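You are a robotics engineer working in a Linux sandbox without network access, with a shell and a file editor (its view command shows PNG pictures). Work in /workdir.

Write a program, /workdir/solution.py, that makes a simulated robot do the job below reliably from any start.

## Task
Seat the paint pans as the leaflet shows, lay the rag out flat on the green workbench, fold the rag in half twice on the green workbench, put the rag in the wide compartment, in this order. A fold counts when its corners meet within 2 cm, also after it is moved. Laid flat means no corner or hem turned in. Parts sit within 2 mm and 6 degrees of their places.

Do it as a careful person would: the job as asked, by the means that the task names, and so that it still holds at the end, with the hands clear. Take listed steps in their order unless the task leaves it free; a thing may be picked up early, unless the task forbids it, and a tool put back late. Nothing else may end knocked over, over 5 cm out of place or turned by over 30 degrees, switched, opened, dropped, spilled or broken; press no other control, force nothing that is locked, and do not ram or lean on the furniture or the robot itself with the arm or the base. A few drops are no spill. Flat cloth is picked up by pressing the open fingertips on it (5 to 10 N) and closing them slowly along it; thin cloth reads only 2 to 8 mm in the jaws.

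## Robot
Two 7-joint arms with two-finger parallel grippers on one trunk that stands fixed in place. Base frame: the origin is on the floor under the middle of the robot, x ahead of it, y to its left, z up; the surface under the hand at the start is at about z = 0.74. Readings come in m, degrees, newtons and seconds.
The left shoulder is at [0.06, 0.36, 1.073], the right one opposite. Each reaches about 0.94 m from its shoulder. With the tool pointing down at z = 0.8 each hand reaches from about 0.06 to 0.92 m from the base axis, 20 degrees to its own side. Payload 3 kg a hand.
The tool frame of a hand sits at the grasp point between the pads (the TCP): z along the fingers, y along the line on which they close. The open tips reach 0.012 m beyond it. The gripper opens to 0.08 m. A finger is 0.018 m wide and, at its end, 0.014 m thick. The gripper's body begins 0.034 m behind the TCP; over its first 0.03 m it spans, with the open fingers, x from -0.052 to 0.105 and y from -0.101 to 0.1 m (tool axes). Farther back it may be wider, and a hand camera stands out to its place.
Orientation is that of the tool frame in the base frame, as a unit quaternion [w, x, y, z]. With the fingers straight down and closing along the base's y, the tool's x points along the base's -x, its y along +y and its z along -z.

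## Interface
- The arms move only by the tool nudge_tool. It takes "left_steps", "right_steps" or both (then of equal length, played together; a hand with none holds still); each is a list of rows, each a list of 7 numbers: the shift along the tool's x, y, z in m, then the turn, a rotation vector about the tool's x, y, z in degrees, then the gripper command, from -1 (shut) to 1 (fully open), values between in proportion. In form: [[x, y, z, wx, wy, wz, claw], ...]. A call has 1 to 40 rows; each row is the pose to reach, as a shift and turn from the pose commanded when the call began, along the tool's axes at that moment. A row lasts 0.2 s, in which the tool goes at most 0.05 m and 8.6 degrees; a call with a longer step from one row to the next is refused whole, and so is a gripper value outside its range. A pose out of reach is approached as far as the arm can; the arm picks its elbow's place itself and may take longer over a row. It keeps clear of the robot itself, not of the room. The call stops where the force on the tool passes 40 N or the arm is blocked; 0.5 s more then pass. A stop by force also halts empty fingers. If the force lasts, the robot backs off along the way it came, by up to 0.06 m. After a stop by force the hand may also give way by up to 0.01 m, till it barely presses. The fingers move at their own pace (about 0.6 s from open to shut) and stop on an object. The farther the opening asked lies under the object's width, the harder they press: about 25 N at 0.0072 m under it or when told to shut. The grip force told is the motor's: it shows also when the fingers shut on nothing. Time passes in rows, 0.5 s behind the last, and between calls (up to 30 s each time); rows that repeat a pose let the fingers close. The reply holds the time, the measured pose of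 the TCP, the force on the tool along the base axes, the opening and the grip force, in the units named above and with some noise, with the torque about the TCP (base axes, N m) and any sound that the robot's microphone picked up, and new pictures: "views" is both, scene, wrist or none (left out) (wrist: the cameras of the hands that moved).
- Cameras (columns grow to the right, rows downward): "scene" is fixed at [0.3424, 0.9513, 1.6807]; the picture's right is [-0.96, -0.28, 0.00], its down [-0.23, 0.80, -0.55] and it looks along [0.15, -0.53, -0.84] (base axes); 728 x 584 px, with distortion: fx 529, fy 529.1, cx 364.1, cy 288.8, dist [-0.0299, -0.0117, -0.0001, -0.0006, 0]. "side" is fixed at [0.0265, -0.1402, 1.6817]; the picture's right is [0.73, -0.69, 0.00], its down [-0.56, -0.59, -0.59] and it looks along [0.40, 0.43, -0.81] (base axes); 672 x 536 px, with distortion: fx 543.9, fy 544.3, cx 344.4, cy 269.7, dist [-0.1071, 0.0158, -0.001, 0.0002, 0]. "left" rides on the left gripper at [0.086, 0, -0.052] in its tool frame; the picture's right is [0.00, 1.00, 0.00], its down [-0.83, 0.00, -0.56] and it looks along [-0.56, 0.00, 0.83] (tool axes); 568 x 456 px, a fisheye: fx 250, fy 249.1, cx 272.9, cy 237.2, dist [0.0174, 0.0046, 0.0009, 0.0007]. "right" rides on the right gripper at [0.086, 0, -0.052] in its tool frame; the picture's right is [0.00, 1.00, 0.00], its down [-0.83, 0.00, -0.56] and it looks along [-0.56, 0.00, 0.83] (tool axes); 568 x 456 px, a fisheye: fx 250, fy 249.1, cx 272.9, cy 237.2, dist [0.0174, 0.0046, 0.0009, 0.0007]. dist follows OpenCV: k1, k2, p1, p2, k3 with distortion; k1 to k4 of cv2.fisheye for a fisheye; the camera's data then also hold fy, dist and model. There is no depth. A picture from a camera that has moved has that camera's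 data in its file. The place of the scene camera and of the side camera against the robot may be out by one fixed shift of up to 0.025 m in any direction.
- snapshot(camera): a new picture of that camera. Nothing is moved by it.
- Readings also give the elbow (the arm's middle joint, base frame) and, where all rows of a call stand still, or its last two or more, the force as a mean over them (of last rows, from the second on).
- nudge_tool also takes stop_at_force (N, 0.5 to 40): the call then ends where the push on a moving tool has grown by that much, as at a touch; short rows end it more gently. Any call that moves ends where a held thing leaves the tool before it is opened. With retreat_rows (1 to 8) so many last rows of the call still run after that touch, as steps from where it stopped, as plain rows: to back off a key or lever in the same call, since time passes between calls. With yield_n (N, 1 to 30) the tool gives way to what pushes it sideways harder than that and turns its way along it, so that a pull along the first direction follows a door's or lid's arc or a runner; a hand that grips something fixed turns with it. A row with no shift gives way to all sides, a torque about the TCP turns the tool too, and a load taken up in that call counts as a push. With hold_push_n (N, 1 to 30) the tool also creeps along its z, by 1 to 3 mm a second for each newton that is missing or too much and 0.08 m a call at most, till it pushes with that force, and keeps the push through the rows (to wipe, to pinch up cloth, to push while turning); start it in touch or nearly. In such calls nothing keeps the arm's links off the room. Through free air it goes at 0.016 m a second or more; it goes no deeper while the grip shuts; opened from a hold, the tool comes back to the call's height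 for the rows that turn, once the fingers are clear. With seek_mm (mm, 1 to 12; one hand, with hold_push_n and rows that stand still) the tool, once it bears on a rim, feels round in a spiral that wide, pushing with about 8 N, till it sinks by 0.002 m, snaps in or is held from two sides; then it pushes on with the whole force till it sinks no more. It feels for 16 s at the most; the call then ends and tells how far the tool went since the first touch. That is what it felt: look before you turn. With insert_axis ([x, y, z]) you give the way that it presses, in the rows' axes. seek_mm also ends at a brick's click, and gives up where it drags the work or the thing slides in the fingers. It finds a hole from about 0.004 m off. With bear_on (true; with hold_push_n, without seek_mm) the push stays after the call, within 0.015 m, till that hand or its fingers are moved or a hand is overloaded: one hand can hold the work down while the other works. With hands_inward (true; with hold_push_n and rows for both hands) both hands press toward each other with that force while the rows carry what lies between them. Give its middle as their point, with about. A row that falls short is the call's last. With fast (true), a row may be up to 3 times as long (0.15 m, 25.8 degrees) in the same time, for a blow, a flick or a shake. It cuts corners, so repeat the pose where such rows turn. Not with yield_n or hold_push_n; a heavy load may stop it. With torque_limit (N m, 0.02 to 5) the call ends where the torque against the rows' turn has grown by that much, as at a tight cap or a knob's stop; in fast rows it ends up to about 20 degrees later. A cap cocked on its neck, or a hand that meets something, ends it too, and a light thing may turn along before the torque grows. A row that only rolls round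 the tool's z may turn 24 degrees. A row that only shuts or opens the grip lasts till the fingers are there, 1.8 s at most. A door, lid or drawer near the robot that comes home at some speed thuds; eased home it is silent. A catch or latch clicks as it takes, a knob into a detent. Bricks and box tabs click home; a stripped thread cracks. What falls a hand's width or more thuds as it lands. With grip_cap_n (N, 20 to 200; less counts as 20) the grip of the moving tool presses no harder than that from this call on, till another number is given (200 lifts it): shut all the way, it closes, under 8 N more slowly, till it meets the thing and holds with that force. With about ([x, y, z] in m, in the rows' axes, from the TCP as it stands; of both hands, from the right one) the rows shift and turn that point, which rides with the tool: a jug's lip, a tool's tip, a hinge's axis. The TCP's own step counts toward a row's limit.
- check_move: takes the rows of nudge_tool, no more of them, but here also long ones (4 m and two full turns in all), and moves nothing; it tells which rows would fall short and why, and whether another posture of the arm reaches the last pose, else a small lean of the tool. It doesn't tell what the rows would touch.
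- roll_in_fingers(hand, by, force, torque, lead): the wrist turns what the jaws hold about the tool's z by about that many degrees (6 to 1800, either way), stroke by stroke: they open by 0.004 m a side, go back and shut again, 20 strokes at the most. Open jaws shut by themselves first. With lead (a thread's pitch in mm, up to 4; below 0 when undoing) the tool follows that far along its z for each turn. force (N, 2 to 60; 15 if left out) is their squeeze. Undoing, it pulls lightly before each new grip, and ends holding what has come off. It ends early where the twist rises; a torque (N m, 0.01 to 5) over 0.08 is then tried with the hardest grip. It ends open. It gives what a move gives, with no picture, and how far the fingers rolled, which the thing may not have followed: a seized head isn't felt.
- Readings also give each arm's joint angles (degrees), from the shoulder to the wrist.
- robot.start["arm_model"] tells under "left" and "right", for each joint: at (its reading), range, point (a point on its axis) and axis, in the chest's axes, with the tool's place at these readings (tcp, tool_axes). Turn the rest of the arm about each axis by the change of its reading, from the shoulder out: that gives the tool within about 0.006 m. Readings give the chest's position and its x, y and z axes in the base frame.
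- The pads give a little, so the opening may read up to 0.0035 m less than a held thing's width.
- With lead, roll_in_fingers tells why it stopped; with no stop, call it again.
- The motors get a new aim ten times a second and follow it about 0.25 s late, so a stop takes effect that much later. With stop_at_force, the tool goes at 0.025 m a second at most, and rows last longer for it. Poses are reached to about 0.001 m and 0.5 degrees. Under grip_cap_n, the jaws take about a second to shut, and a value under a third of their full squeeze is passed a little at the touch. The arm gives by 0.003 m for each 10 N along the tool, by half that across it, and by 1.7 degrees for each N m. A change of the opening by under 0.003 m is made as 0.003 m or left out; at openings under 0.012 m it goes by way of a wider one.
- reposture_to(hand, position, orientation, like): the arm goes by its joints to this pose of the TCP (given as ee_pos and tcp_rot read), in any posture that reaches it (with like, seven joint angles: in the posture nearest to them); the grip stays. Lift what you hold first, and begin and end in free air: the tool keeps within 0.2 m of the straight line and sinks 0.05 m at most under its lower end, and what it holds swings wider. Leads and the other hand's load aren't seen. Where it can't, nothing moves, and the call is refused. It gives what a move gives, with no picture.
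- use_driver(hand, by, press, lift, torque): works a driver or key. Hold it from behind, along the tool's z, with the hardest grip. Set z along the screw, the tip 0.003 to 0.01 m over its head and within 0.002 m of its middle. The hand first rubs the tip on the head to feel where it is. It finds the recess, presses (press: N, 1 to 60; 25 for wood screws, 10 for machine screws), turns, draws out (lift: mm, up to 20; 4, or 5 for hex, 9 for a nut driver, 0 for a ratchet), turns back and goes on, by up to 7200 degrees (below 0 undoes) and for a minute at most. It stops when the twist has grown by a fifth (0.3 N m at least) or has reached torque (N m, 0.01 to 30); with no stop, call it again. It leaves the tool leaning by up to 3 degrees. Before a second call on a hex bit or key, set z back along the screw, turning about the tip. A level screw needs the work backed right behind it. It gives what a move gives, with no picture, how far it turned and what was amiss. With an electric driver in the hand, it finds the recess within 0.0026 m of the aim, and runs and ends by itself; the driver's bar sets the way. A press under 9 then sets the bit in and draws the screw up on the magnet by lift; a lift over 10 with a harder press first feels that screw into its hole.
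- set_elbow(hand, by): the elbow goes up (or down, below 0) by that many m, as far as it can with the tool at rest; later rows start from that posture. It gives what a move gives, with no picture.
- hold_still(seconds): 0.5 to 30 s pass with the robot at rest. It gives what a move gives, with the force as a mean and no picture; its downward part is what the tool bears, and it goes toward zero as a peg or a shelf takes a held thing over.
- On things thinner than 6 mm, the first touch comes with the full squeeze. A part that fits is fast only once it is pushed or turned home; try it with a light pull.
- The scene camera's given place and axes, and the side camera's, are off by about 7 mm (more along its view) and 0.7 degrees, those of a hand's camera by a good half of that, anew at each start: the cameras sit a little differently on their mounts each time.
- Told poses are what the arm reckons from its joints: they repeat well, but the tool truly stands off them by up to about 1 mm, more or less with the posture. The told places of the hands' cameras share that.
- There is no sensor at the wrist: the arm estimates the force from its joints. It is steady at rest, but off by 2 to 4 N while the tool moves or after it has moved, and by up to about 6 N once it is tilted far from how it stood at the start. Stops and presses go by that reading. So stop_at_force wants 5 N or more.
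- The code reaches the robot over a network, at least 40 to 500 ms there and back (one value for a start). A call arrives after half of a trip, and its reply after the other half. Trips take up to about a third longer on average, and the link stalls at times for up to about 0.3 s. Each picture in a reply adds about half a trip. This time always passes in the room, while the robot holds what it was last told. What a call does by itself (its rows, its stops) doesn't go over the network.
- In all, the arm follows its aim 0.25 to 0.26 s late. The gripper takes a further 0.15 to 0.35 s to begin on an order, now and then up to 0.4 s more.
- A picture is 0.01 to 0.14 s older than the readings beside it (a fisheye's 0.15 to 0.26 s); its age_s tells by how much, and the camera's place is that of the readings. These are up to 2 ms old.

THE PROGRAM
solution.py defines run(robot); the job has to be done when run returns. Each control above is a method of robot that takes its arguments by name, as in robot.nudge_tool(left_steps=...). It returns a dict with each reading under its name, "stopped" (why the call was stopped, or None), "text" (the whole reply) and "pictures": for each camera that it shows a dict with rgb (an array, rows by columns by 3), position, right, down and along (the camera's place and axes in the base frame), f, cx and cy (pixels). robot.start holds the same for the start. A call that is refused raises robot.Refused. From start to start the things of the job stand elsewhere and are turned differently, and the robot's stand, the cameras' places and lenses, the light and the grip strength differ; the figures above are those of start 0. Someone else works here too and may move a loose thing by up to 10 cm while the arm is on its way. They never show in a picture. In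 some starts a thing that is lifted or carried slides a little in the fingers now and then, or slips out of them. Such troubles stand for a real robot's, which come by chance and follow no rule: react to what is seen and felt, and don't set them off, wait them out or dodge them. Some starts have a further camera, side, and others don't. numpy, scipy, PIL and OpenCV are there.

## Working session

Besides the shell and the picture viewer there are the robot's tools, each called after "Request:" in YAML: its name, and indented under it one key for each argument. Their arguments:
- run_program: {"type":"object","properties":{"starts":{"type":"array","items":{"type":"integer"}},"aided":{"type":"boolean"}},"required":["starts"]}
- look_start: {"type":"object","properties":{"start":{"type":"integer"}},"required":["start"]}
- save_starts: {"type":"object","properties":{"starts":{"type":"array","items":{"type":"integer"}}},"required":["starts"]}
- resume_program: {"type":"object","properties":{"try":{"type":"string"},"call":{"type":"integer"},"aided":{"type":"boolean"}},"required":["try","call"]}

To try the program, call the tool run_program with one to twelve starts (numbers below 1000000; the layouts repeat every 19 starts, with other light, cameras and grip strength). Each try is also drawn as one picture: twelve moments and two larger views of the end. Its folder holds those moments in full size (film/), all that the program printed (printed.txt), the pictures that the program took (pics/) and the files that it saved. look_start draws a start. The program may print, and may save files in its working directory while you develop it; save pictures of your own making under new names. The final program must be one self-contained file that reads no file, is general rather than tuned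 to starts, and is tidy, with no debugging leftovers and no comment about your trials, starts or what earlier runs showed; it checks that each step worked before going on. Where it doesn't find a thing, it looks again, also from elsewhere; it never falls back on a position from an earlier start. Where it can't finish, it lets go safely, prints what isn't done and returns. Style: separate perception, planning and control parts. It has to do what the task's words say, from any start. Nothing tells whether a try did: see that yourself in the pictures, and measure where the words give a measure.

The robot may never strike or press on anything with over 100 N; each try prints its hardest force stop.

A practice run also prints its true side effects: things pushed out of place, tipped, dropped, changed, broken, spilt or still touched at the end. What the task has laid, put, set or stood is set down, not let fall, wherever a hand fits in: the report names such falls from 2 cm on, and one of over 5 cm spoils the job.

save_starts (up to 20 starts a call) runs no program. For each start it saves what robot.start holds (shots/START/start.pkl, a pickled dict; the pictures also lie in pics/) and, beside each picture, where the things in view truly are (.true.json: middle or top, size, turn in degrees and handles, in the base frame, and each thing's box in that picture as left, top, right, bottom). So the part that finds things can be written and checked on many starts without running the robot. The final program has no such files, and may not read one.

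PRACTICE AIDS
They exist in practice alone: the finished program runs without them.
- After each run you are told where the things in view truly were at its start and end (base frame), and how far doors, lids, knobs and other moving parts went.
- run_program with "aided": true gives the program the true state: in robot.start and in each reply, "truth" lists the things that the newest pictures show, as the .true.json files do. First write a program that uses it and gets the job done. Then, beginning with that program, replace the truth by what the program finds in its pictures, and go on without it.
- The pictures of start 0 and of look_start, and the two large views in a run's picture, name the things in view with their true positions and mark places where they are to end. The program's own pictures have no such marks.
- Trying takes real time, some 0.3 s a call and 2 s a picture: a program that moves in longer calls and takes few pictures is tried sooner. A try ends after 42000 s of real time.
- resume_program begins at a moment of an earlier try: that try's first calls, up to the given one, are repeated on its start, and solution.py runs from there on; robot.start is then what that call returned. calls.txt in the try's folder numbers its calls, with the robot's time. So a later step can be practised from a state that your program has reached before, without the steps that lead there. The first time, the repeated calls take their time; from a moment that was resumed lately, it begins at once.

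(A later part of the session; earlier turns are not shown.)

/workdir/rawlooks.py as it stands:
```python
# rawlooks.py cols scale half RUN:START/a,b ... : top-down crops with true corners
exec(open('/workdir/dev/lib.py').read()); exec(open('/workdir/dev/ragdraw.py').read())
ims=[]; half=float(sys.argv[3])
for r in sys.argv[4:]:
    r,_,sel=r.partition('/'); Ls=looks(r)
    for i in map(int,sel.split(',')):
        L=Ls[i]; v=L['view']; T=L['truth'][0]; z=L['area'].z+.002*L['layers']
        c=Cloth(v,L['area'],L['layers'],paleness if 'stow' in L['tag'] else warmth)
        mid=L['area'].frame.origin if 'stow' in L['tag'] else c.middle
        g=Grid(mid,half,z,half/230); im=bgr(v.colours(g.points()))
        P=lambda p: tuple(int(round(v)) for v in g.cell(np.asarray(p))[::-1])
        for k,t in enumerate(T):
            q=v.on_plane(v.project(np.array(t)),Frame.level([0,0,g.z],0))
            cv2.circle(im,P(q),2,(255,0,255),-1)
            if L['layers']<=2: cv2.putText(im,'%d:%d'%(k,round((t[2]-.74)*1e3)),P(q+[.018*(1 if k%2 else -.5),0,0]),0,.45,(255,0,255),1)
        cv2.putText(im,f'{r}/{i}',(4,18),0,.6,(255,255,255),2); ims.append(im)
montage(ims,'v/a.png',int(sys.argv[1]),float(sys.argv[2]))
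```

```bash
cd /workdir && cat src/k_arms.py src/n_rag.py
```

```text
# ======================================================================================
# Control: the arms
# ======================================================================================

class Arms:
    """Moves the hands through poses and keeps the latest readings."""

    ROW_SHIFT, ROW_TURN, CALL_ROWS, CALL_TURN = 0.045, 8.0, 40, 150.0

    def __init__(self, robot):
        self.robot = robot
        self.reading = robot.start
        self.yaws = {"left": 0.0, "right": 0.0}
        self.openings = {hand: min(self.width(hand), MAX_OPENING) for hand in self.yaws}
        self.mounts = {hand: Mount() for hand in self.yaws}
        chest = Frame(np.array(robot.start["chest position"]), np.array(robot.start["chest axes"]).T)
        self.shoulders = {hand: chest.to_base(robot.start["arm_model"][hand]["point"][0]) for hand in self.yaws}

    def pose(self, hand):
        w, x, y, z = self.reading[hand + "_tcp_rot"]
        frame = Frame(np.array(self.reading[hand + "_ee_pos"], float), Rotation.from_quat([x, y, z, w]).as_matrix())
        return Pose.of(frame, self.yaws[hand])

    def width(self, hand):
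        return self.reading[hand + "_gripper_width"]

    def look(self, hand):
        return View(self.robot.snapshot(camera=hand)["pictures"][hand], self.mounts[hand])

    def is_at(self, hand, pose, distance=0.006, angle=3.0):
        now = self.pose(hand)
        return length(now.position - pose.position) < distance and self._angle(now, pose) < angle

    def go(self, hand, *path, **options):
        return self.follow({hand: path}, **options)

    def follow(self, paths, step=ROW_SHIFT, rest=0, **options):
        """Takes each hand along its poses, all in step, then rests for so many rows.

        Gives False if the robot stopped on the way or fell short of it.
        """
        hands = list(paths)
        stations = list(zip(*paths.values()))
        stations += stations[-1:] * rest
        while stations:
            starts = [self.pose(hand) for hand in hands]
            rows = self._rows(starts, stations, step)
            turns = [max(map(self._angle, starts, row)) for row in rows[:self.CALL_ROWS]]
            count = next((k for k, turn in enumerate(turns) if turn > self.CALL_TURN), len(turns))
            steps = {hand + "_steps": [self._encode(hand, start, row[k]) for row in rows[:count]]
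                     for k, (hand, start) in enumerate(zip(hands, starts))}
            self.reading = self.robot.nudge_tool(**steps, **options)
            for hand, start, end in zip(hands, starts, rows[count - 1]):
                self.yaws[hand] = (start.yaw + end.yaw) / 2
                self.yaws[hand] = self.pose(hand).yaw
            short = any(length(self.pose(hand).position - end.position) > 0.03 for hand, end in zip(hands, rows[count - 1]))
            if self.reading["stopped"] or short:
                return False
            stations = rows[count:]
        return True

    def grip(self, hands, opening, rows=2, **options):
        """Sets the opening while the hands stand still."""
        return self.follow({hand: [self.pose(hand).opened(opening)] * rows for hand in hands}, **options)

    def slide(self, hand, position, **options):
        """Shifts a hand without turning it, which is the most exact way to move it."""
        return self.go(hand, replace(self.pose(hand), position=position), **options)

    def is_wound(self, hand):
        """Whether the shoulder or the forearm has twisted far round."""
        joints = self.reading[hand + "_joint angles"]
        return abs(joints[2]) > 85 or abs(joints[4]) > 110

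    def unwind(self, hand, pose):
        """Goes by the joints to a pose in free air, with the elbow up and the arm untwisted."""
        now = self.pose(hand)
        self.go(hand, now.shifted(at_height(0.3 * (pose.position - now.position), 0.0)).at(pose.position[2]))
        mirror = 1 if hand == "left" else -1
        azimuth = heading(pose.position - self.shoulders[hand])
        x, y, z, w = map(float, Rotation.from_matrix(pose.frame.axes).as_quat())
        like = [-mirror * azimuth, 5.0, 0.0, 140.0, 0.0, 35.0, float(mirror * (pose.yaw - azimuth))]
        try:
            self.reading = self.robot.reposture_to(hand=hand, position=[*map(float, pose.position)],
                                                   orientation=[w, x, y, z], like=like)
        except self.robot.Refused:
            return
        self.yaws[hand] = pose.yaw

    def _rows(self, starts, stations, step):
        rows = []
        for ends in stations:
            count = max(max(length(b.position - a.position) / step, self._sweep(a, b) / self.ROW_TURN)
                        for a, b in zip(starts, ends))
            count = max(1, int(np.ceil(count - 1e-6)))
            rows += [[a.blend(b, k / count) for a, b in zip(starts, ends)] for k in range(1, count + 1)]
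            starts = ends
        return rows

    def _encode(self, hand, start, pose):
        if pose.opening is not None:
            self.openings[hand] = float(np.clip(pose.opening, 0.0, MAX_OPENING))
        change = start.frame.inverse().carrying(pose.frame)
        turn = Rotation.from_matrix(change.axes).as_rotvec(degrees=True)
        return [*map(float, change.origin), *map(float, turn), 2 * self.openings[hand] / MAX_OPENING - 1]

    @staticmethod
    def _sweep(a, b):
        """No less than the angle through which a hand turns on its way between two poses."""
        leaning = np.radians(max(length(a.lean), length(b.lean)))
        bend, twist = length(np.subtract(b.lean, a.lean)), abs(b.yaw - a.yaw)
        return float(np.sqrt(bend ** 2 + twist ** 2 + bend * twist * leaning))

    @staticmethod
    def _angle(a, b):
        return float(np.degrees(Rotation.from_matrix(a.frame.axes.T @ b.frame.axes).magnitude()))


# ======================================================================================
# Control: seeing and handling the rag
# ======================================================================================

class RagHands:
    """The looks, moves and grips of which the work on the rag is made."""

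    SAFE_HEIGHT = 0.15
    LEAST_HOLD = 0.0008
    PUSH, GRIP = 7, 60

    def __init__(self, arms, board):
        self.arms, self.board = arms, board
        self.obstacles = [Block(board, *pair) for pair in (BOARD, BOX, LEAFLET)]
        self.bench = None
        self.home = None
        self.spot = None

    # Moving and looking.

    def travel(self, goals):
        """Takes empty hands to their poses by way of a height that clears the rag."""
        paths, safe = {}, self.board.origin[2] + BENCH_LEVEL + self.SAFE_HEIGHT
        for hand, goal in goals.items():
            if self.arms.is_wound(hand):
                self.arms.unwind(hand, self.aside(hand))
            now = self.arms.pose(hand)
            paths[hand] = [now.at(max(now.position[2], safe)), goal.at(max(goal.position[2], safe)), goal]
        self.arms.follow(paths, rest=2)
        return all(self.arms.is_at(hand, goal) for hand, goal in goals.items())

    def wide_holds(self, poses):
        """The holds that swing both hands, well apart and facing each other, from square on to over these poses."""
        near = Hold.of(poses)
        wide = replace(near, half=max(near.half, 0.125), splay=0.0).at(self.bench.z + self.SAFE_HEIGHT)
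        square = replace(wide, angle=wide.angle - np.sign(wide.angle) * max(0.0, abs(wide.angle) - 20))
        return [square] + square.swung_to(wide)

    def approach(self, poses):
        """Brings one hand or both to just over their poses. Tells whether they got there."""
        hovers = {hand: pose.shifted(UP * 0.07) for hand, pose in poses.items()}
        if len(poses) == 1:
            for hand in set(self.arms.shoulders) - set(poses):
                if not self.is_aside(hand):
                    self.travel({hand: self.aside(hand)})
            return self.travel(hovers)
        holds = self.wide_holds(poses)
        if self.travel(holds[0].poses(poses["left"].opening)):
            self.arms.follow({hand: path + [hovers[hand]] for hand, path in paths_of(holds).items()}, rest=2)
        return all(self.arms.is_at(hand, hover) for hand, hover in hovers.items())

    def part_hands(self):
        """Swings hands that stand one behind the other back to their own sides."""
        poses = {hand: self.arms.pose(hand) for hand in self.arms.shoulders}
        if (poses["left"].position - poses["right"].position)[1] < 0.22:
            self.arms.follow(paths_of(self.wide_holds(poses)[::-1]))

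    def aside(self, hand, distance=0.36):
        """A pose in which a hand is out of the other's way and out of its pictures."""
        return Pose(self.board.to_base([-0.1, BOARD[0][1] - 0.25 + distance * SIDES[hand], 0.26]), -30.0 * SIDES[hand])

    def is_aside(self, hand):
        beyond = self.arms.pose(hand).position - self.aside(hand).position
        return beyond[1] * SIDES[hand] > -0.03 and beyond[2] > -0.03

    def view_from(self, pose):
        self.travel({"left": pose} if self.is_aside("right") else {"left": pose, "right": self.aside("right")})
        return self.arms.look("left")

    def over(self, point, height=0.4):
        """The pose, within the left arm's reach, that best looks down on a point."""
        pose = overhead(point, height)
        offset = at_height(pose.position - self.arms.shoulders["left"], 0.0)
        return pose.shifted(-max(0.0, length(offset) - 0.69) * unit(offset))

    def locate_bench(self):
        """Finds the free part of the bench, and on it the home for the rag, in easy reach of both arms."""
        for x in (-0.08, 0.05, -0.15):
            view = self.view_from(self.over(self.board.to_base([x, BOARD[0][1] - 0.25, BENCH_LEVEL]), 0.42))
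            self.bench = find_bench(view, self.board)
            if self.bench is not None:
                shoulder = self.bench.frame.to_local(self.arms.shoulders["left"])
                self.home = self.spot = self.bench.place(max(shoulder[0] + 0.525, self.bench.low[0] + 0.24), self.bench.low[1] + 0.21)
                return
        raise Unfinished("the free part of the workbench was not found")

    def look(self, layers=1, height=0.4):
        """Sees the whole rag from straight above."""
        elsewhere = iter(([0.0, 0.04, 0.0], [-0.14, 0.04, 0.0], [0.14, 0.04, 0.0]) * 2)
        for _ in range(6):
            pose = self.over(self.spot, height)
            cloth = Cloth(self.view_from(pose), self.bench, layers)
            if cloth.outline is None:
                self.spot, height = self.home + next(elsewhere), 0.44
                continue
            self.spot = at_height(cloth.middle, self.bench.z)
            if length(self.over(self.spot, height).position - pose.position) < (0.02 if cloth.cut_off else 0.06):
                return cloth
        raise Unfinished("the rag was not found on the workbench")

    # Handling.

    def holding(self):
        return [hand for hand, opening in self.arms.openings.items() if opening == 0 and self.arms.width(hand) > self.LEAST_HOLD]

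    def touch_height(self, layers=1):
        """The height of the TCP at which the fingertips are just clear of so many layers."""
        return self.bench.z + TIP_REACH + 0.006 + layers * RAG_THICKNESS

    def press(self, poses, push=PUSH):
        """Sets the fingertips on the cloth. Tells whether the hands got there."""
        if not self.approach(poses):
            return False
        self.arms.follow({hand: [pose] for hand, pose in poses.items()}, step=0.025)
        self.arms.grip(poses, None, rows=7, hold_push_n=push)
        return True

    def pinch(self, poses):
        """Presses the open fingers on the cloth and shuts them. Tells whether all hands hold it."""
        if not self.press(poses):
            return False
        self.arms.grip(poses, 0.0, hold_push_n=self.PUSH, grip_cap_n=self.GRIP)
        return set(self.holding()) == set(poses)

    def slide(self, slide):
        """Moves the cloth over the bench under the fingertips, which keeps its layers together."""
        arms = self.arms
        if self.press(slide.poses):
            arms.follow({hand: slide.path(arms.pose(hand)) for hand in slide.poses}, rest=1, hold_push_n=self.PUSH)
        self.rise(slide.poses, 0.07)
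        self.part_hands()

    def take(self, grasp, layers):
        """Grips cloth that juts over the edge. Tells whether all its layers are in the fingers, and backs out if not."""
        arms, hand, way_in = self.arms, grasp.hand, grasp.way_in()
        if not self.travel({hand: way_in[0]}):
            return False
        if arms.go(hand, *way_in[1:3], step=0.012, rest=1) and arms.go(hand, *way_in[3:], step=0.007, rest=1):
            arms.go(hand, *grasp.closing(), rest=2, grip_cap_n=self.GRIP)
            if arms.width(hand) > (layers - 0.5) * RAG_THICKNESS and hand in self.holding():
                return True
            arms.go(hand, *grasp.closing()[-3::-1])
        arms.go(hand, *way_in[::-1], step=0.012)
        return False

    def carry(self, paths, **options):
        """Follows the paths with the rag. Tells whether all hands still hold it."""
        self.arms.follow(paths, **options)
        return set(paths) <= set(self.holding())

    def rise(self, hands, height):
        return self.carry({hand: [self.arms.pose(hand).shifted(UP * height)] for hand in hands}, step=0.025)

    def spread(self, hands, forward, opening=0.05, onward=0.02):
        """Lets go on the bench so that the fingers smooth their pleat out toward the free edge."""
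        arms = self.arms
        arms.grip(hands, None, rows=6, hold_push_n=5)
        strokes = [(width / 2, width) for width in np.linspace(0.012, opening, round(opening / 0.006))] + [(opening / 2 + onward, opening)]
        arms.follow({hand: [arms.pose(hand).shifted(at_height(forward * advance, 0.0)).opened(width)
                            for advance, width in strokes] for hand in hands}, step=0.008, rest=2, hold_push_n=5)
        self.rise(hands, 0.08)

    def release(self, hands, forward):
        """Opens the fingers a little while drawing them off the cloth, whose held edge then drops flat."""
        self.arms.follow({hand: [self.arms.pose(hand).shifted(at_height(advance * forward, rise)).opened(opening)
                                 for advance, rise, opening in RELEASE] for hand in hands}, step=0.01)
        self.rise(hands, 0.07)

    def let_go(self):
        """Lowers what the hands still hold onto the bench, opens them and takes them clear."""
        arms, hands = self.arms, list(self.arms.shoulders)
        lowered = {hand: [arms.pose(hand).at(min(arms.pose(hand).position[2], self.bench.z + 0.05))] for hand in self.holding()}
        if lowered:
            arms.follow(lowered, step=0.02)
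        arms.grip(hands, 0.05)
        self.rise(hands, 0.06)
        self.part_hands()
```

```bash
cd /workdir && cat src/o_rag_work.py src/z_job.py dev/hooks_rag.py dev/dbg.py dev/t3.py dev/states.py dev/u3.py dev/u4.py
```

```text
# ======================================================================================
# Control: laying out, folding and stowing the rag
# ======================================================================================

class RagWork(RagHands):
    """Opens the rag out on the bench, folds it twice and lays it in the wide compartment."""

    LAYS = 30
    # Where the bench's right-hand edge is used, counted from its front.
    CORNER_SITE, STRIP_SITE, PAD_SITE = 0.25, 0.19, 0.125

    # Opening the rag out.

    def lay_flat(self):
        """Works on the rag till it lies flat. Gives it, and the way in which it was last drawn out."""
        drawn, missed, mends = np.zeros(2), [], 0
        for _ in range(self.LAYS):
            cloth = self.look()
            if is_flat(cloth):
                return cloth, drawn
            if turned_corners(cloth) and mends < 6:
                self.turn_out(cloth)
                mends += 1
                continue
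            pinch = plan_opening(cloth, self.arms.shoulders, self.obstacles, self.touch_height(), drawn, missed)
            if pinch is None:
                raise Unfinished("the rag lies out of reach")
            if self.pinch(pinch.poses):
                drawn = self.lay_by_both(pinch) if len(pinch.poses) == 2 else self.lay_by_one()
                missed, mends = [], 0
            else:
                missed += [pose.position for hand, pose in pinch.poses.items() if hand not in self.holding()]
                self.let_go()
        raise Unfinished("the rag does not lie flat")

    def turn_out(self, cloth):
        """Turns the rag toward having a turned-in corner jut over the edge, and if it does, draws it through under a finger."""
        arms, edge = self.arms, self.bench.edge(self.CORNER_SITE)
        corner, gap = min(turned_corners(cloth), key=lambda item: item[0] @ edge.axes[:2, 1])
        jut = float(np.clip(2 * gap, 0.036, 0.06))
        slide, juts = plan_corner_slide(cloth.middle, corner, jut, edge, self.touch_height())
        self.slide(slide)
        self.spot = slide.goal
        if not juts:
            return
        guard, draw = plan_corner_draw(jut, edge, self.touch_height())
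        if self.press({"right": guard, **draw.poses}):
            arms.slide("right", arms.pose("right").position + UP * 0.004)
            arms.grip(["left"], None, rows=4, hold_push_n=12)
            arms.go("left", *draw.path(arms.pose("left")), rest=1, hold_push_n=12)
        self.rise(SIDES, 0.07)

    def lay_by_one(self):
        """Draws the rag out along the bench with the one hand that holds it. Gives the way it was drawn."""
        arms, holding, forward = self.arms, self.holding(), toward(self.board.yaw)
        for hand in holding:
            other = "right" if hand == "left" else "left"
            self.rise([hand, other], max(0.0, self.bench.z + self.SAFE_HEIGHT - arms.pose(hand).position[2]))
            self.part_hands()
            self.travel({other: self.aside(other).opened(0.05)})
            yaw = wrapped(self.board.yaw + 90, arms.pose(hand).yaw, 180)
            path = [Pose(self.home + at_height(advance * forward, height), yaw, lean * forward) for advance, height, lean in LONG_LAY]
            raised = arms.pose(hand).blend(path[0], 0.3).at(path[0].position[2])
            if self.carry({hand: [raised, path[0]]}, step=0.03, rest=5) and self.carry({hand: path[1:]}, step=0.018):
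                self.spread([hand], forward)
                self.spot = self.home
                return forward
        self.let_go()
        return np.zeros(2)

    def lay_by_both(self, pinch):
        """Hangs the rag from both hands and draws it out, free edge first. Gives the way it was drawn."""
        stations = HEM_LAY if pinch.is_hem else LONG_LAY
        taken = Hold.of({hand: self.arms.pose(hand) for hand in pinch.poses})
        way = 1 if pinch.outward @ toward(taken.angle) > 0 else -1
        hanging = replace(taken, middle=self.home + UP * stations[0][1], angle=self.board.yaw)
        lifted = taken.at(self.bench.z + 0.27)
        if not (self.rise(pinch.poses, 0.05) and self.carry(paths_of([lifted] + lifted.swung_to(hanging)), step=0.03)):
            return self.lay_by_one()
        half = self.tauten(hanging, RAG_SIDE / 2 - SETBACK if pinch.is_hem else 0.16)
        holds = replace(hanging, half=half, splay=0.0 if half > 0.07 else taken.splay).laying(stations, way, self.bench.z)
        if len(self.holding()) < 2 or not self.carry(paths_of(holds[:1]), step=0.025, rest=5):
            return self.lay_by_one()
        if not self.carry(paths_of(holds[1:]), step=0.015):
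            self.arms.follow(paths_of(holds[-1:]), step=0.015)
        self.spread(pinch.poses, way * toward(hanging.angle))
        self.spot = self.home
        return way * toward(hanging.angle)

    def tauten(self, hold, most):
        """Draws the hands apart till the cloth between them is straight. Gives half of their distance."""
        if hold.half > most - 0.008:
            return hold.half
        if self.arms.follow(paths_of([replace(hold, half=most - 0.003)]), step=0.005, stop_at_force=6):
            return most - 0.003
        return length(self.arms.pose("left").position - self.arms.pose("right").position) / 2 - 0.003

    # Folding.

    def fold_once(self, cloth, drawn):
        """Halves the flat rag, with the hem that was last held underneath.

        Gives the strip, and 1 if its fold lies toward the back of the bench or -1 if toward the front.
        """
        taken = plan_first_fold(cloth, self.touch_height())
        way = -1 if drawn @ toward(taken.angle) < 0 else 1
        forward = way * toward(self.board.yaw)
        self.spot = self.home + at_height(0.04 * forward, 0.0)
        holds = replace(taken, middle=self.spot, angle=self.board.yaw).laying(FOLD_LAY, way, self.bench.z)
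        lifted = taken.at(holds[0].middle[2])
        if not (self.pinch(taken.poses(0.05)) and self.carry(paths_of([lifted]), step=0.015)
                and self.carry(paths_of(lifted.swung_to(holds[0])), step=0.02, rest=5) and self.carry(paths_of(holds[1:]), step=0.015)):
            raise Setback("the rag is not folded")
        self.release(SIDES, forward)
        strip = self.look(2)
        if not has_shape(strip, RAG_SIDE, HALF_SIDE, 0.012):
            raise Setback("the first fold is not true")
        return strip, way

    def fold_again(self, strip, way):
        """Turns the right-hand end of the strip over onto the other. Gives the pad, and the heading of its four corners."""
        arms, edge = self.arms, self.bench.edge(self.STRIP_SITE)
        span = np.sort(side_lengths(strip.quad()))[2:].mean()
        for _ in range(5):
            line = strip_line(strip, way, edge)
            slide = plan_strip_slide(line, way, edge, self.touch_height(2))
            if slide is not None:
                self.slide(slide)
                self.spot = edge.to_base([0.029 * way, HALF_SIDE, 0.0])
            else:
                grasp = EdgeGrasp("right", on_edge(line, edge), 0.0)
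                self.travel({"left": self.over(line.origin, 0.33)})
                if self.take(grasp, 2):
                    break
            strip = self.look(2)
        else:
            raise Setback("the rag is not folded a second time")
        band = grasp.frame.moved([0.0, HALF_SIDE, 0.0])
        far_end = HALF_SIDE + Cloth(arms.look("left"), self.bench, 2).reach(band)
        self.travel({"left": self.aside("left", 0.5)})
        if not self.carry({"right": grasp.arc(far_end, span)}, step=0.012, rest=2):
            raise Setback("the rag is not folded a second time")
        self.release(["right"], grasp.frame.axes[:2, 1])
        self.spot = band.to_base([0.029 * way, far_end - 1.5 * HALF_SIDE, 0.0])
        pad = self.look(4, 0.3)
        if not has_shape(pad, HALF_SIDE, HALF_SIDE, 0.012):
            raise Setback("the second fold is not true")
        return pad, grasp.frame.yaw + 90 + 45 * way

    # Stowing.

    def take_corners(self, pad, corner_heading):
        """Takes the pad into the left hand by its four corners, which holds them together."""
        edge = self.bench.edge(self.PAD_SITE)
        self.travel({"right": self.aside("right", 0.75)})
        for _ in range(5):
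            diagonal = pad_diagonal(pad, corner_heading)
            slide = plan_pad_slide(diagonal, edge, self.arms.shoulders["left"], self.touch_height(6))
            if slide is not None:
                self.slide(slide)
                self.spot, corner_heading = slide.goal, edge.yaw - 90
            elif self.take(EdgeGrasp("left", on_edge(diagonal, edge), -180.0, -10.0), 4):
                return
            pad = self.look(4, 0.3)
        raise Setback("the folded rag could not be taken up")

    def stow(self, tray):
        """Lays the held pad into the wide compartment."""
        taken, path = self.arms.pose("left"), plan_stow(tray)
        hanging = Pose(taken.position + self.bench.frame.axes @ [0.0, 0.1, 0.27], taken.yaw)
        lift = [taken.shifted(UP * 0.03), taken.blend(hanging, 0.5).shifted([0.0, -0.02, 0.02]), hanging]
        if not (self.carry({"left": lift}, step=0.018, rest=3) and self.carry({"left": path[:1]}, step=0.03, rest=6)
                and self.carry({"left": path[1:]}, step=0.012, rest=1)):
            raise Setback("the rag is not in the compartment")
        self.release(["left"], unit(path[-1].lean))
        floor = compartment(tray)
        pad = Cloth(self.view_from(self.over(floor.frame.origin, 0.3)), floor, 4, paleness)
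        if pad.outline is None or not has_shape(pad, HALF_SIDE, HALF_SIDE, 0.02):
            raise Setback("the rag does not lie folded in the compartment")


# ======================================================================================
# The job
# ======================================================================================

def put_rag_away(rag, pans):
    """Lays the rag flat, folds it twice and stows it; begins again where one of these goes wrong."""
    rag.locate_bench()
    for _ in range(6):
        try:
            strip, way = rag.fold_once(*rag.lay_flat())
            pad, corner_heading = rag.fold_again(strip, way)
            tray = pans.sight_tray()
            rag.take_corners(pad, corner_heading)
            rag.stow(tray)
            return
        except Setback as setback:
            reason = str(setback)
            rag.let_go()
    raise Unfinished(reason)


def run(robot):
    arms = Arms(robot)
    pans, rag = PanWork(arms, "left"), None
    try:
        arms.go("right", Pose(arms.shoulders["right"] + [0.39, 0.16, -0.05], 0.0))
        pans.run()
        rag = RagWork(arms, pans.board)
        put_rag_away(rag, pans)
        print("The pans are seated, and the rag lies folded in the wide compartment.")
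    except (Unfinished, robot.Refused) as trouble:
        (rag or pans).let_go()
        print(f"Not done: {trouble}." + ("" if rag else " The rag has not been laid out, folded or stowed."))
def _sp(p): return f"{np.round(p.position*1e3).astype(int)} y{p.yaw:.0f}"
def _mm(a): return np.round(np.asarray(a)*1e3).astype(int)
_LOOKS=[]
def _rt():
    t=TRUTH.get('rag'); return (None,None,None) if not t else (np.array(t['own_corners']),t['lies_open'],t['top_z'])
def _cs():
    c=_rt()[0]
    if c is None: return ''
    d=sorted(length(c[i]-c[j]) for i in range(4) for j in range(i)); w=d[1] if d[-1]>.15 else d[-1]
    return 'gap %.0f x %s y %s z %s top %.0f'%(w*1e3,_mm(c[:,0]),_mm(c[:,1]),_mm(c[:,2]-.74),(_rt()[2]-.74)*1e3)
_ci=Cloth.__init__
def _cinit(s,view,area,layers=1,tone=warmth):
    _ci(s,view,area,layers,tone); s.view=view; s.layers=layers
    if tone is paleness: _lk(None,s,tag='== stowed')
Cloth.__init__=_cinit
def _save(c,tag):
    v=c.view; _LOOKS.append(dict(rgb=v.rgb.astype(np.uint8),told=(v.told.origin,v.told.axes),focal=v.focal,middle=v.middle,lens=v.lens,err=v.mount.error,
      bench=(c.area.frame.origin,c.area.frame.axes,c.area.low,c.area.high),truth=_rt(),call=CALLS[0],tag=tag,pinch=[],layers=c.layers))
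    _pickle.dump(_LOOKS,open('looks.pkl','wb'))
def _lk(s,c,*a,tag='look'):
    _save(c,tag); t=_rt()
    if c.outline is None: return log(tag,len(_LOOKS)-1,'NONE',_cs())
    q=c.quad()
    log(tag,len(_LOOKS)-1,'L%d size %.2f'%(c.layers,c.size/.315**2),_mm(np.linalg.norm(q-np.roll(q,1,0),axis=1)),'cut' if c.cut_off else '',
        _cs() if c.layers>1 else 'open %s %s ears %s'%(t[1],t[2],'FLAT %s'%_mm(c.gaps(q)) if is_flat(c) else _mm([g for p,g in turned_corners(c)])),'t %.0f'%s.arms.reading['clock'] if s else '')
traced(RagWork,'look',_lk)
def _pb(s,poses,*a):
    c=_rt()[0]; s._d=''
    if _LOOKS: _LOOKS[-1]['pinch']=[p.position for p in poses.values()]; _pickle.dump(_LOOKS,open('looks.pkl','wb'))
    if c is not None:
        for p in poses.values():
            d=np.linalg.norm(c[:,:2]-p.position[:2],axis=1); s._d+=' c%d@%.0f'%(d.argmin(),d.min()*1e3)
traced(RagWork,'pinch',lambda s,r,poses,*a: log('  pinch',r,*[f"{h[0]} {_sp(p)} w{s.arms.width(h)*1e3:.1f}" for h,p in poses.items()],s._d),_pb)
traced(RagWork,'lay_by_one',None,lambda s: log('  LAY BY ONE',s.holding()))
traced(RagWork,'slide',None,lambda s,d: log('  slide',_mm(d.pivot[:2]),_mm(d.goal[:2]),'%.0f'%d.turn))
traced(RagWork,'take',lambda s,r,g,n: log('  take',r,g.hand,_mm(g.frame.origin[:2]),'yaw %.1f'%g.frame.yaw,'w %.1f'%(s.arms.width(g.hand)*1e3)))
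traced(RagWork,'carry',lambda s,r,p: r or any(s.arms.openings[h] for h in p) or log('  LOST',[round(s.arms.width(h)*1e3,1) for h in p]))
traced(RagWork,'approach',lambda s,r,g: r or log('APPROACH FAILED',[(h,_sp(p),_sp(s.arms.pose(h))) for h,p in g.items()]))
traced(RagWork,'travel',lambda s,r,g,*a: r or log('TRAVEL FAILED',[(h,_sp(p),_sp(s.arms.pose(h))) for h,p in g.items()]))
traced(RagWork,'locate_bench',lambda s,r: log('bench',_mm(s.bench.place(*s.bench.low))))
traced(RagWork,'fold_once',None,lambda s,c,d: log('== flat',np.round(d,1)))
traced(EdgeGrasp,'arc',None,lambda s,f,L: log('  arc far %.0f span %.0f'%((s.frame.origin[1]+f)*1e3,L*1e3),_cs()))
traced(Arms,'unwind',lambda s,r,h,p: log('UNWIND',h,s.reading[h+'_joint angles']))
_si=Setback.__init__
Setback.__init__=lambda s,m: (log('== SETBACK',m),_si(s,m))[1]
def _setup(robot):
    robot=_Spy(robot); arms=Arms(robot); w=PanWork(arms,'left')
    arms.go('right',Pose(np.array([.45,-.2,1.02]),0.)); w.locate_tray()
    return arms,w,RagWork(arms,w.board)
def _resume(robot,tray=(.547,.4305,.7605),err=None):
    robot=_Spy(robot); arms=Arms(robot)
    for h,m in (('left',-70),('right',70)): arms.yaws[h]=m; arms.yaws[h]=arms.pose(h).yaw
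    board=Frame.level(tray,0); r=RagWork(arms,board)
    if err is not None: arms.mounts['left'].error=np.array(err)
    r.bench=Area(board.moved([0,BOARD[0][1],BENCH_LEVEL]),np.array([-.262,-.493]),np.array([.548,0])); r.spot=r.home=r.bench.place(max(.585-tray[0],-.022),-.283)
    return arms,r
_po=plan_opening
def plan_opening(*a):
    p=_po(*a)
    if p: log('  plan','hem' if p.is_hem else 'stretch' if len(p.poses)==2 else 'lone','%.2f'%p.score,'out',np.round(p.outward,1))
    return p


# ---------------- dev only ----------------
import time as _time, pickle as _pickle
np.set_printoptions(suppress=True,precision=2,linewidth=170)
_T0=_time.time(); NAMES='purple pink red orange yellow black brown green teal blue'.split()
TRUTH={}; CALLS=[0]
class _Spy:
    def __init__(s,r): s._r=r; s.start=r.start; s.Refused=r.Refused; s._t(r.start)
    def _t(s,rep):
        for t in rep.get('truth') or []: TRUTH[t['name']]=t
    def __getattr__(s,n):
        def f(**kw):
            rep=getattr(s._r,n)(**kw); CALLS[0]+=1; s._t(rep)
            if rep.get('stopped'): log('   stopped:',rep['stopped'][8:90])
            for ln in rep['text'].split('\n'):
                if 'short' in ln and not rep.get('stopped'): log('   SHORT',ln[:260])
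                if 'sound' in ln or 'heard' in ln: log('   SOUND',ln[:100])
            s.rep=rep
            return rep
        return f
def log(*a):
    with open('log.txt','a') as f: print('[%d]'%CALLS[0],*a,file=f)
def traced(cls,name,after=None,before=None):
    f=getattr(cls,name)
    def g(self,*a,**k):
        if before: before(self,*a)
        r=f(self,*a,**k)
        if after: after(self,r,*a)
        return r
    setattr(cls,name,g)
def run(robot):
    arms,w,r=_setup(robot)
    try: put_rag_away(r,w); log('== DONE',_cs(),'t %.0f'%arms.reading['clock'])
    except Unfinished as e: log('== UNFINISHED',e); r.let_go()
STATES={32: (118, [0.4958, 0.4816, 0.7605], [-0.00242, -0.00167, -0.00395, -0.07907, 0.19939, 0.30072], 1), 17: (158, [0.5971, 0.4812, 0.7605], [-0.00031, 0.00037, 0.00199, -0.21392, -0.5506, 0.82454], -1), 8: (112, [0.4974, 0.3811, 0.7605], [0.00426, -0.00234, -0.00099, -0.16739, -0.33899, -0.00825], 1), 3: (69, [0.4975, 0.4303, 0.7605], [-0.0026, 0.00184, -0.00374, -0.1878, -0.16475, 0.05941], 1), 5: (92, [0.5464, 0.5305, 0.7605], [-0.00364, 0.00716, -0.00212, -0.1609, 0.0427, -0.04961], 1), 26: (127, [0.5482, 0.4306, 0.7605], [0.00015, 0.0006, -0.00209, -0.38147, 0.16662, 0.03863], 1), 9: (188, [0.4967, 0.4801, 0.7605], [0.00089, 0.00022, -0.00429, -0.10905, 0.48457, 0.28835], -1), 14: (202, [0.498, 0.5306, 0.7605], [-0.0039, 0.00101, 0.00036, 0.12681, 0.03276, 0.01583], -1)}
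def _state(robot,k):
    call,tray,err,way=STATES[k]; arms,r=_resume(robot,tray,err); return arms,r,way
def fold2(r,way,off,arc,watch=False):
    global FOLD_ARC
    FOLD_ARC=arc; arms=r.arms; edge=r.bench.edge(r.STRIP_SITE)
    strip=Cloth(arms.look('left'),r.bench,2); frame=strip.frame(edge.yaw); line=frame.moved([-off*way,strip.reach(frame),0])
    grasp=EdgeGrasp('right',on_edge(line,edge),0.)
    r.travel({"left": r.over(line.origin, 0.33)})
    if not r.take(grasp,2): return
    band=grasp.frame.moved([0,HALF_SIDE,0]); far=HALF_SIDE+Cloth(arms.look('left'),r.bench,2).reach(band)
    path=grasp.arc(far,.316)
    if watch:
        r.travel({'left':Pose(grasp.frame.to_base([0,.47,.12]),-90.,(0,25),.08)})
        for p in path: r.carry({'right':[p]},step=.012,rest=1); arms.look('left')
    else:
        r.travel({"left": r.aside("left", 0.5)}); r.carry({'right':path},step=.012,rest=2)
    r.release(['right'],grasp.frame.axes[:2,1])
    r.spot=band.to_base([off*way,far-1.5*HALF_SIDE,0]); return r.look(4,.3)
ARC0=FOLD_ARC
LOW=((0.04,0.025,30),(0.15,0.045,10),(0.3,0.055,-15),(0.6,0.055,-25),(0.85,0.04,-25),(1.0,0.016,-25))
def tamp(r,point,outward,z,op=0.):
    arms=r.arms; p=Pose(at_height(point,z+.012+.009),wrapped(heading(outward),arms.pose('left').yaw,90),opening=op); back=at_height(-.02*outward,0)
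    r.travel({'left':p.shifted(back+UP*.05)})
    arms.go('left',p.shifted(back+UP*.012),p,step=.01)
    arms.grip(['left'],None,rows=6,hold_push_n=6); r.rise(['left'],.06)
LAY1=((-0.146, 0.25, 15), (-0.136, 0.205, 15), (-0.046, 0.165, 25), (0.024, 0.09, 30), (0.061, 0.046, 30))
def corner_test(r,heading0,yaw,lay,pre=True,watch=True):
    global STOW_LAY
    STOW_LAY=lay; arms=r.arms; edge=r.bench.edge(r.PAD_SITE); pad=r.look(4,.3); h=heading0
    r.travel({"right": r.aside("right", 0.75)})
    if pre:
        d=pad_diagonal(pad,h); tamp(r,d.to_base([0,-HALF_DIAGONAL/2+.016,0])[:2],-d.axes[:2,1],r.bench.z); pad=r.look(4,.3)
    for _ in range(4):
        diagonal=pad_diagonal(pad,h); slide=plan_pad_slide(diagonal,edge,arms.shoulders["left"],r.touch_height(6))
        if slide is None: break
        r.slide(slide); r.spot,h=slide.goal,edge.yaw-90; pad=r.look(4,.3)
    if not r.take(EdgeGrasp("left",on_edge(diagonal,edge),yaw,-10.),3.5): return
    taken,path=arms.pose('left'),plan_stow(r.board)
    hanging=Pose(taken.position+[0,.1,.27],taken.yaw); lift=[taken.shifted(UP*.03),taken.blend(hanging,.5).shifted([0,-.02,.02]),hanging]
    r.carry({'left':lift},step=.018,rest=3); r.carry({'left':path[:1]},step=.03,rest=6)
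    if watch:
        for p in path[2:]:
            r.carry({'left':path[1:3] if p is path[2] else [p]},step=.012); arms.robot.snapshot(camera='scene'); log('w %.1f'%(arms.width('left')*1e3),_cs())
    else: r.carry({'left':path[1:]},step=.012,rest=1)
    r.release(['left'],unit(path[-1].lean)); floor=compartment(r.board)
    Cloth(r.view_from(r.over(floor.frame.origin,.3)),floor,4,paleness)
    c=_rt()[0].mean(0); out=toward(135); tamp(r,c[:2]-.014*out,out,floor.z); Cloth(r.view_from(r.over(floor.frame.origin,.3)),floor,4,paleness)
```

```bash
cd /workdir; cat dev/lib.py dev/ragdraw.py; cat /tmp/seq.py; cat looks.py res.sh
```

```text
import glob,json,sys,types,cv2,numpy as np
src=''.join(open(f).read() for f in sorted(glob.glob('/workdir/src/*.py')))
exec(compile(src,'SRC','exec'),globals())
np.set_printoptions(suppress=True,precision=2,linewidth=160)
sys.path.insert(0,'/workdir')
from montage import montage
def loadpic(path):
    j=json.load(open(path[:-4]+'.json')); j['rgb']=cv2.imread(path)[...,::-1].copy(); return j
def rundir(k):
    k=str(k).split(':'); return sorted(glob.glob(f'/workdir/runs/{int(k[0]):03d}_start{k[1] if len(k)>1 else "*"}'))[0]
def runviews(d,cam='left',mount=None):
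    mount=mount or Mount(); out=[]
    for f in sorted(glob.glob(f'{rundir(d)}/pics/*_{cam}.png')):
        if '/000_' in f: continue
        v=View(loadpic(f),mount); v.name=f.split('/')[-1][:-4]; out.append(v)
    return out
def truth(s):
    T={}
    for f in glob.glob(f'/workdir/shots/{s%19}/pics/*.true.json'):
        for t in json.load(open(f))['things']: T[t['name']]=t
    return T
NAMES='purple pink red orange yellow black brown green teal blue'.split()
def bgr(im): return np.clip(im,0,255).astype(np.uint8)[...,::-1].copy()
def draw(view,cloth,truth=None,label='',half=.26,extra=None):
    c=cloth.middle if cloth.outline is not None else view.camera.origin[:2]
    g=Grid(c,half,cloth.grid.z,.001); im=bgr(view.colours(g.points()))
    P=lambda p: tuple(int(round(v)) for v in g.cell(np.asarray(p))[::-1])
    if cloth.outline is not None:
        for p in cloth.outline[::3]: cv2.circle(im,P(p),0,(255,255,0),-1)
        for k in cloth.corners():
            for s in k.sides: cv2.line(im,P(k.point),P(k.point+.03*s),(0,0,255),1)
            cv2.putText(im,'%.2f'%k.trust,P(k.point-.02*k.inward+[0,-.015]),0,.55,(0,255,255),2)
    if truth is not None:
        for i,t in enumerate(truth):
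            q=view.on_plane(view.project(np.array(t)),Frame.level([0,0,g.z],0))
            cv2.circle(im,P(q),4,(255,0,255),-1); cv2.putText(im,'%d:%d'%(i,round((t[2]-.74)*1e3)),P(q+[.018,0,0]),0,.45,(255,0,255),1)
    for p,col in extra or []: cv2.circle(im,P(p),7,col,2)
    cv2.putText(im,label,(4,18),0,.6,(255,255,255),2)
    return im[::-1,::-1].copy() if False else im
import pickle
def looks(run):
    out=[]
    for L in pickle.load(open(rundir(run)+'/looks.pkl','rb')):
        v=View.__new__(View); v.rgb=L['rgb'].astype(np.float32); v.told=Frame(*L['told']); v.focal=L['focal']; v.middle=L['middle']; v.lens=L['lens']; v.mount=Mount(); v.mount.error=L['err']
        b=L['bench']; L['view']=v; L['area']=Area(Frame(b[0],b[1]),b[2],b[3]); out.append(L)
    return out
exec(open('/workdir/dev/lib.py').read()); exec(open('/workdir/dev/ragdraw.py').read())
import re
for s in sys.argv[1:]:
    Ls=looks(s); log=open(rundir(s)+'/log.txt').read().split('\n'); print('---',s)
    for i,L in enumerate(Ls):
        if L['layers']!=1: continue
        T,op,top=L['truth']
        nxt=Ls[i+1]['call'] if i+1<len(Ls) else 1e9
        acts=[]
        for l in log:
            m=re.match(r'\[(\d+)\]\s+(.*)',l)
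            if not m or not L['call']<=int(m[1])<nxt: continue
            t=m[2]
            if t.startswith('plan'): acts.append(t.split()[1])
            elif t.startswith('pinch'): acts.append(('' if 'True' in t else 'MISS ')+' '.join(re.findall(r'c\d@\d+',t)))
            elif t.startswith(('slide','LAY BY','LOST','== flat','APPR')): acts.append(t.split()[0 if t[0]!='=' else 1])
            elif 'force' in t: acts.append('F')
        sides=np.linalg.norm(T-np.roll(T,-1,0),axis=1)
        print(i,'%.2f'%op,'top',round((top-.74)*1e3),'z',*np.round((T[:,2]-.74)*1e3).astype(int),'|',*np.round(sides*1e3).astype(int),'|',*acts)
# looks.py cols scale RUN:START[/a-b] ...
exec(open('/workdir/dev/lib.py').read()); exec(open('/workdir/dev/ragdraw.py').read())
ims=[]
for r in sys.argv[3:]:
    r,_,sel=r.partition('/'); Ls=list(enumerate(looks(r)))
    if sel:
        idx=[]
        for part in sel.split(','):
            a,_,b=part.partition('-'); idx+=list(range(int(a),int(b or a)+1))
        Ls=[x for x in Ls if x[0] in idx]
    for i,L in Ls:
        c=Cloth(L['view'],L['area']); ims.append(draw(L['view'],c,L['truth'][0],f"{r}/{i} {L['truth'][1]}",half=.23,extra=[(p,(255,0,0)) for p in L['pinch']]))
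montage(ims,'v/a.png',int(sys.argv[1]),float(sys.argv[2]))
#!/bin/bash
# res.sh N : logs and last looks of the N latest runs
cd /workdir; args=""
for d in $(ls -d runs/* | tail -$1); do echo $d; grep -v "changed by as much" $d/log.txt | cut -c1-150; k=$(basename $d); args="$args $((10#${k%%_*})):${k##*start}/-1"; done
python rawlooks.py 5 0.75 ${2:-.11} $args
```

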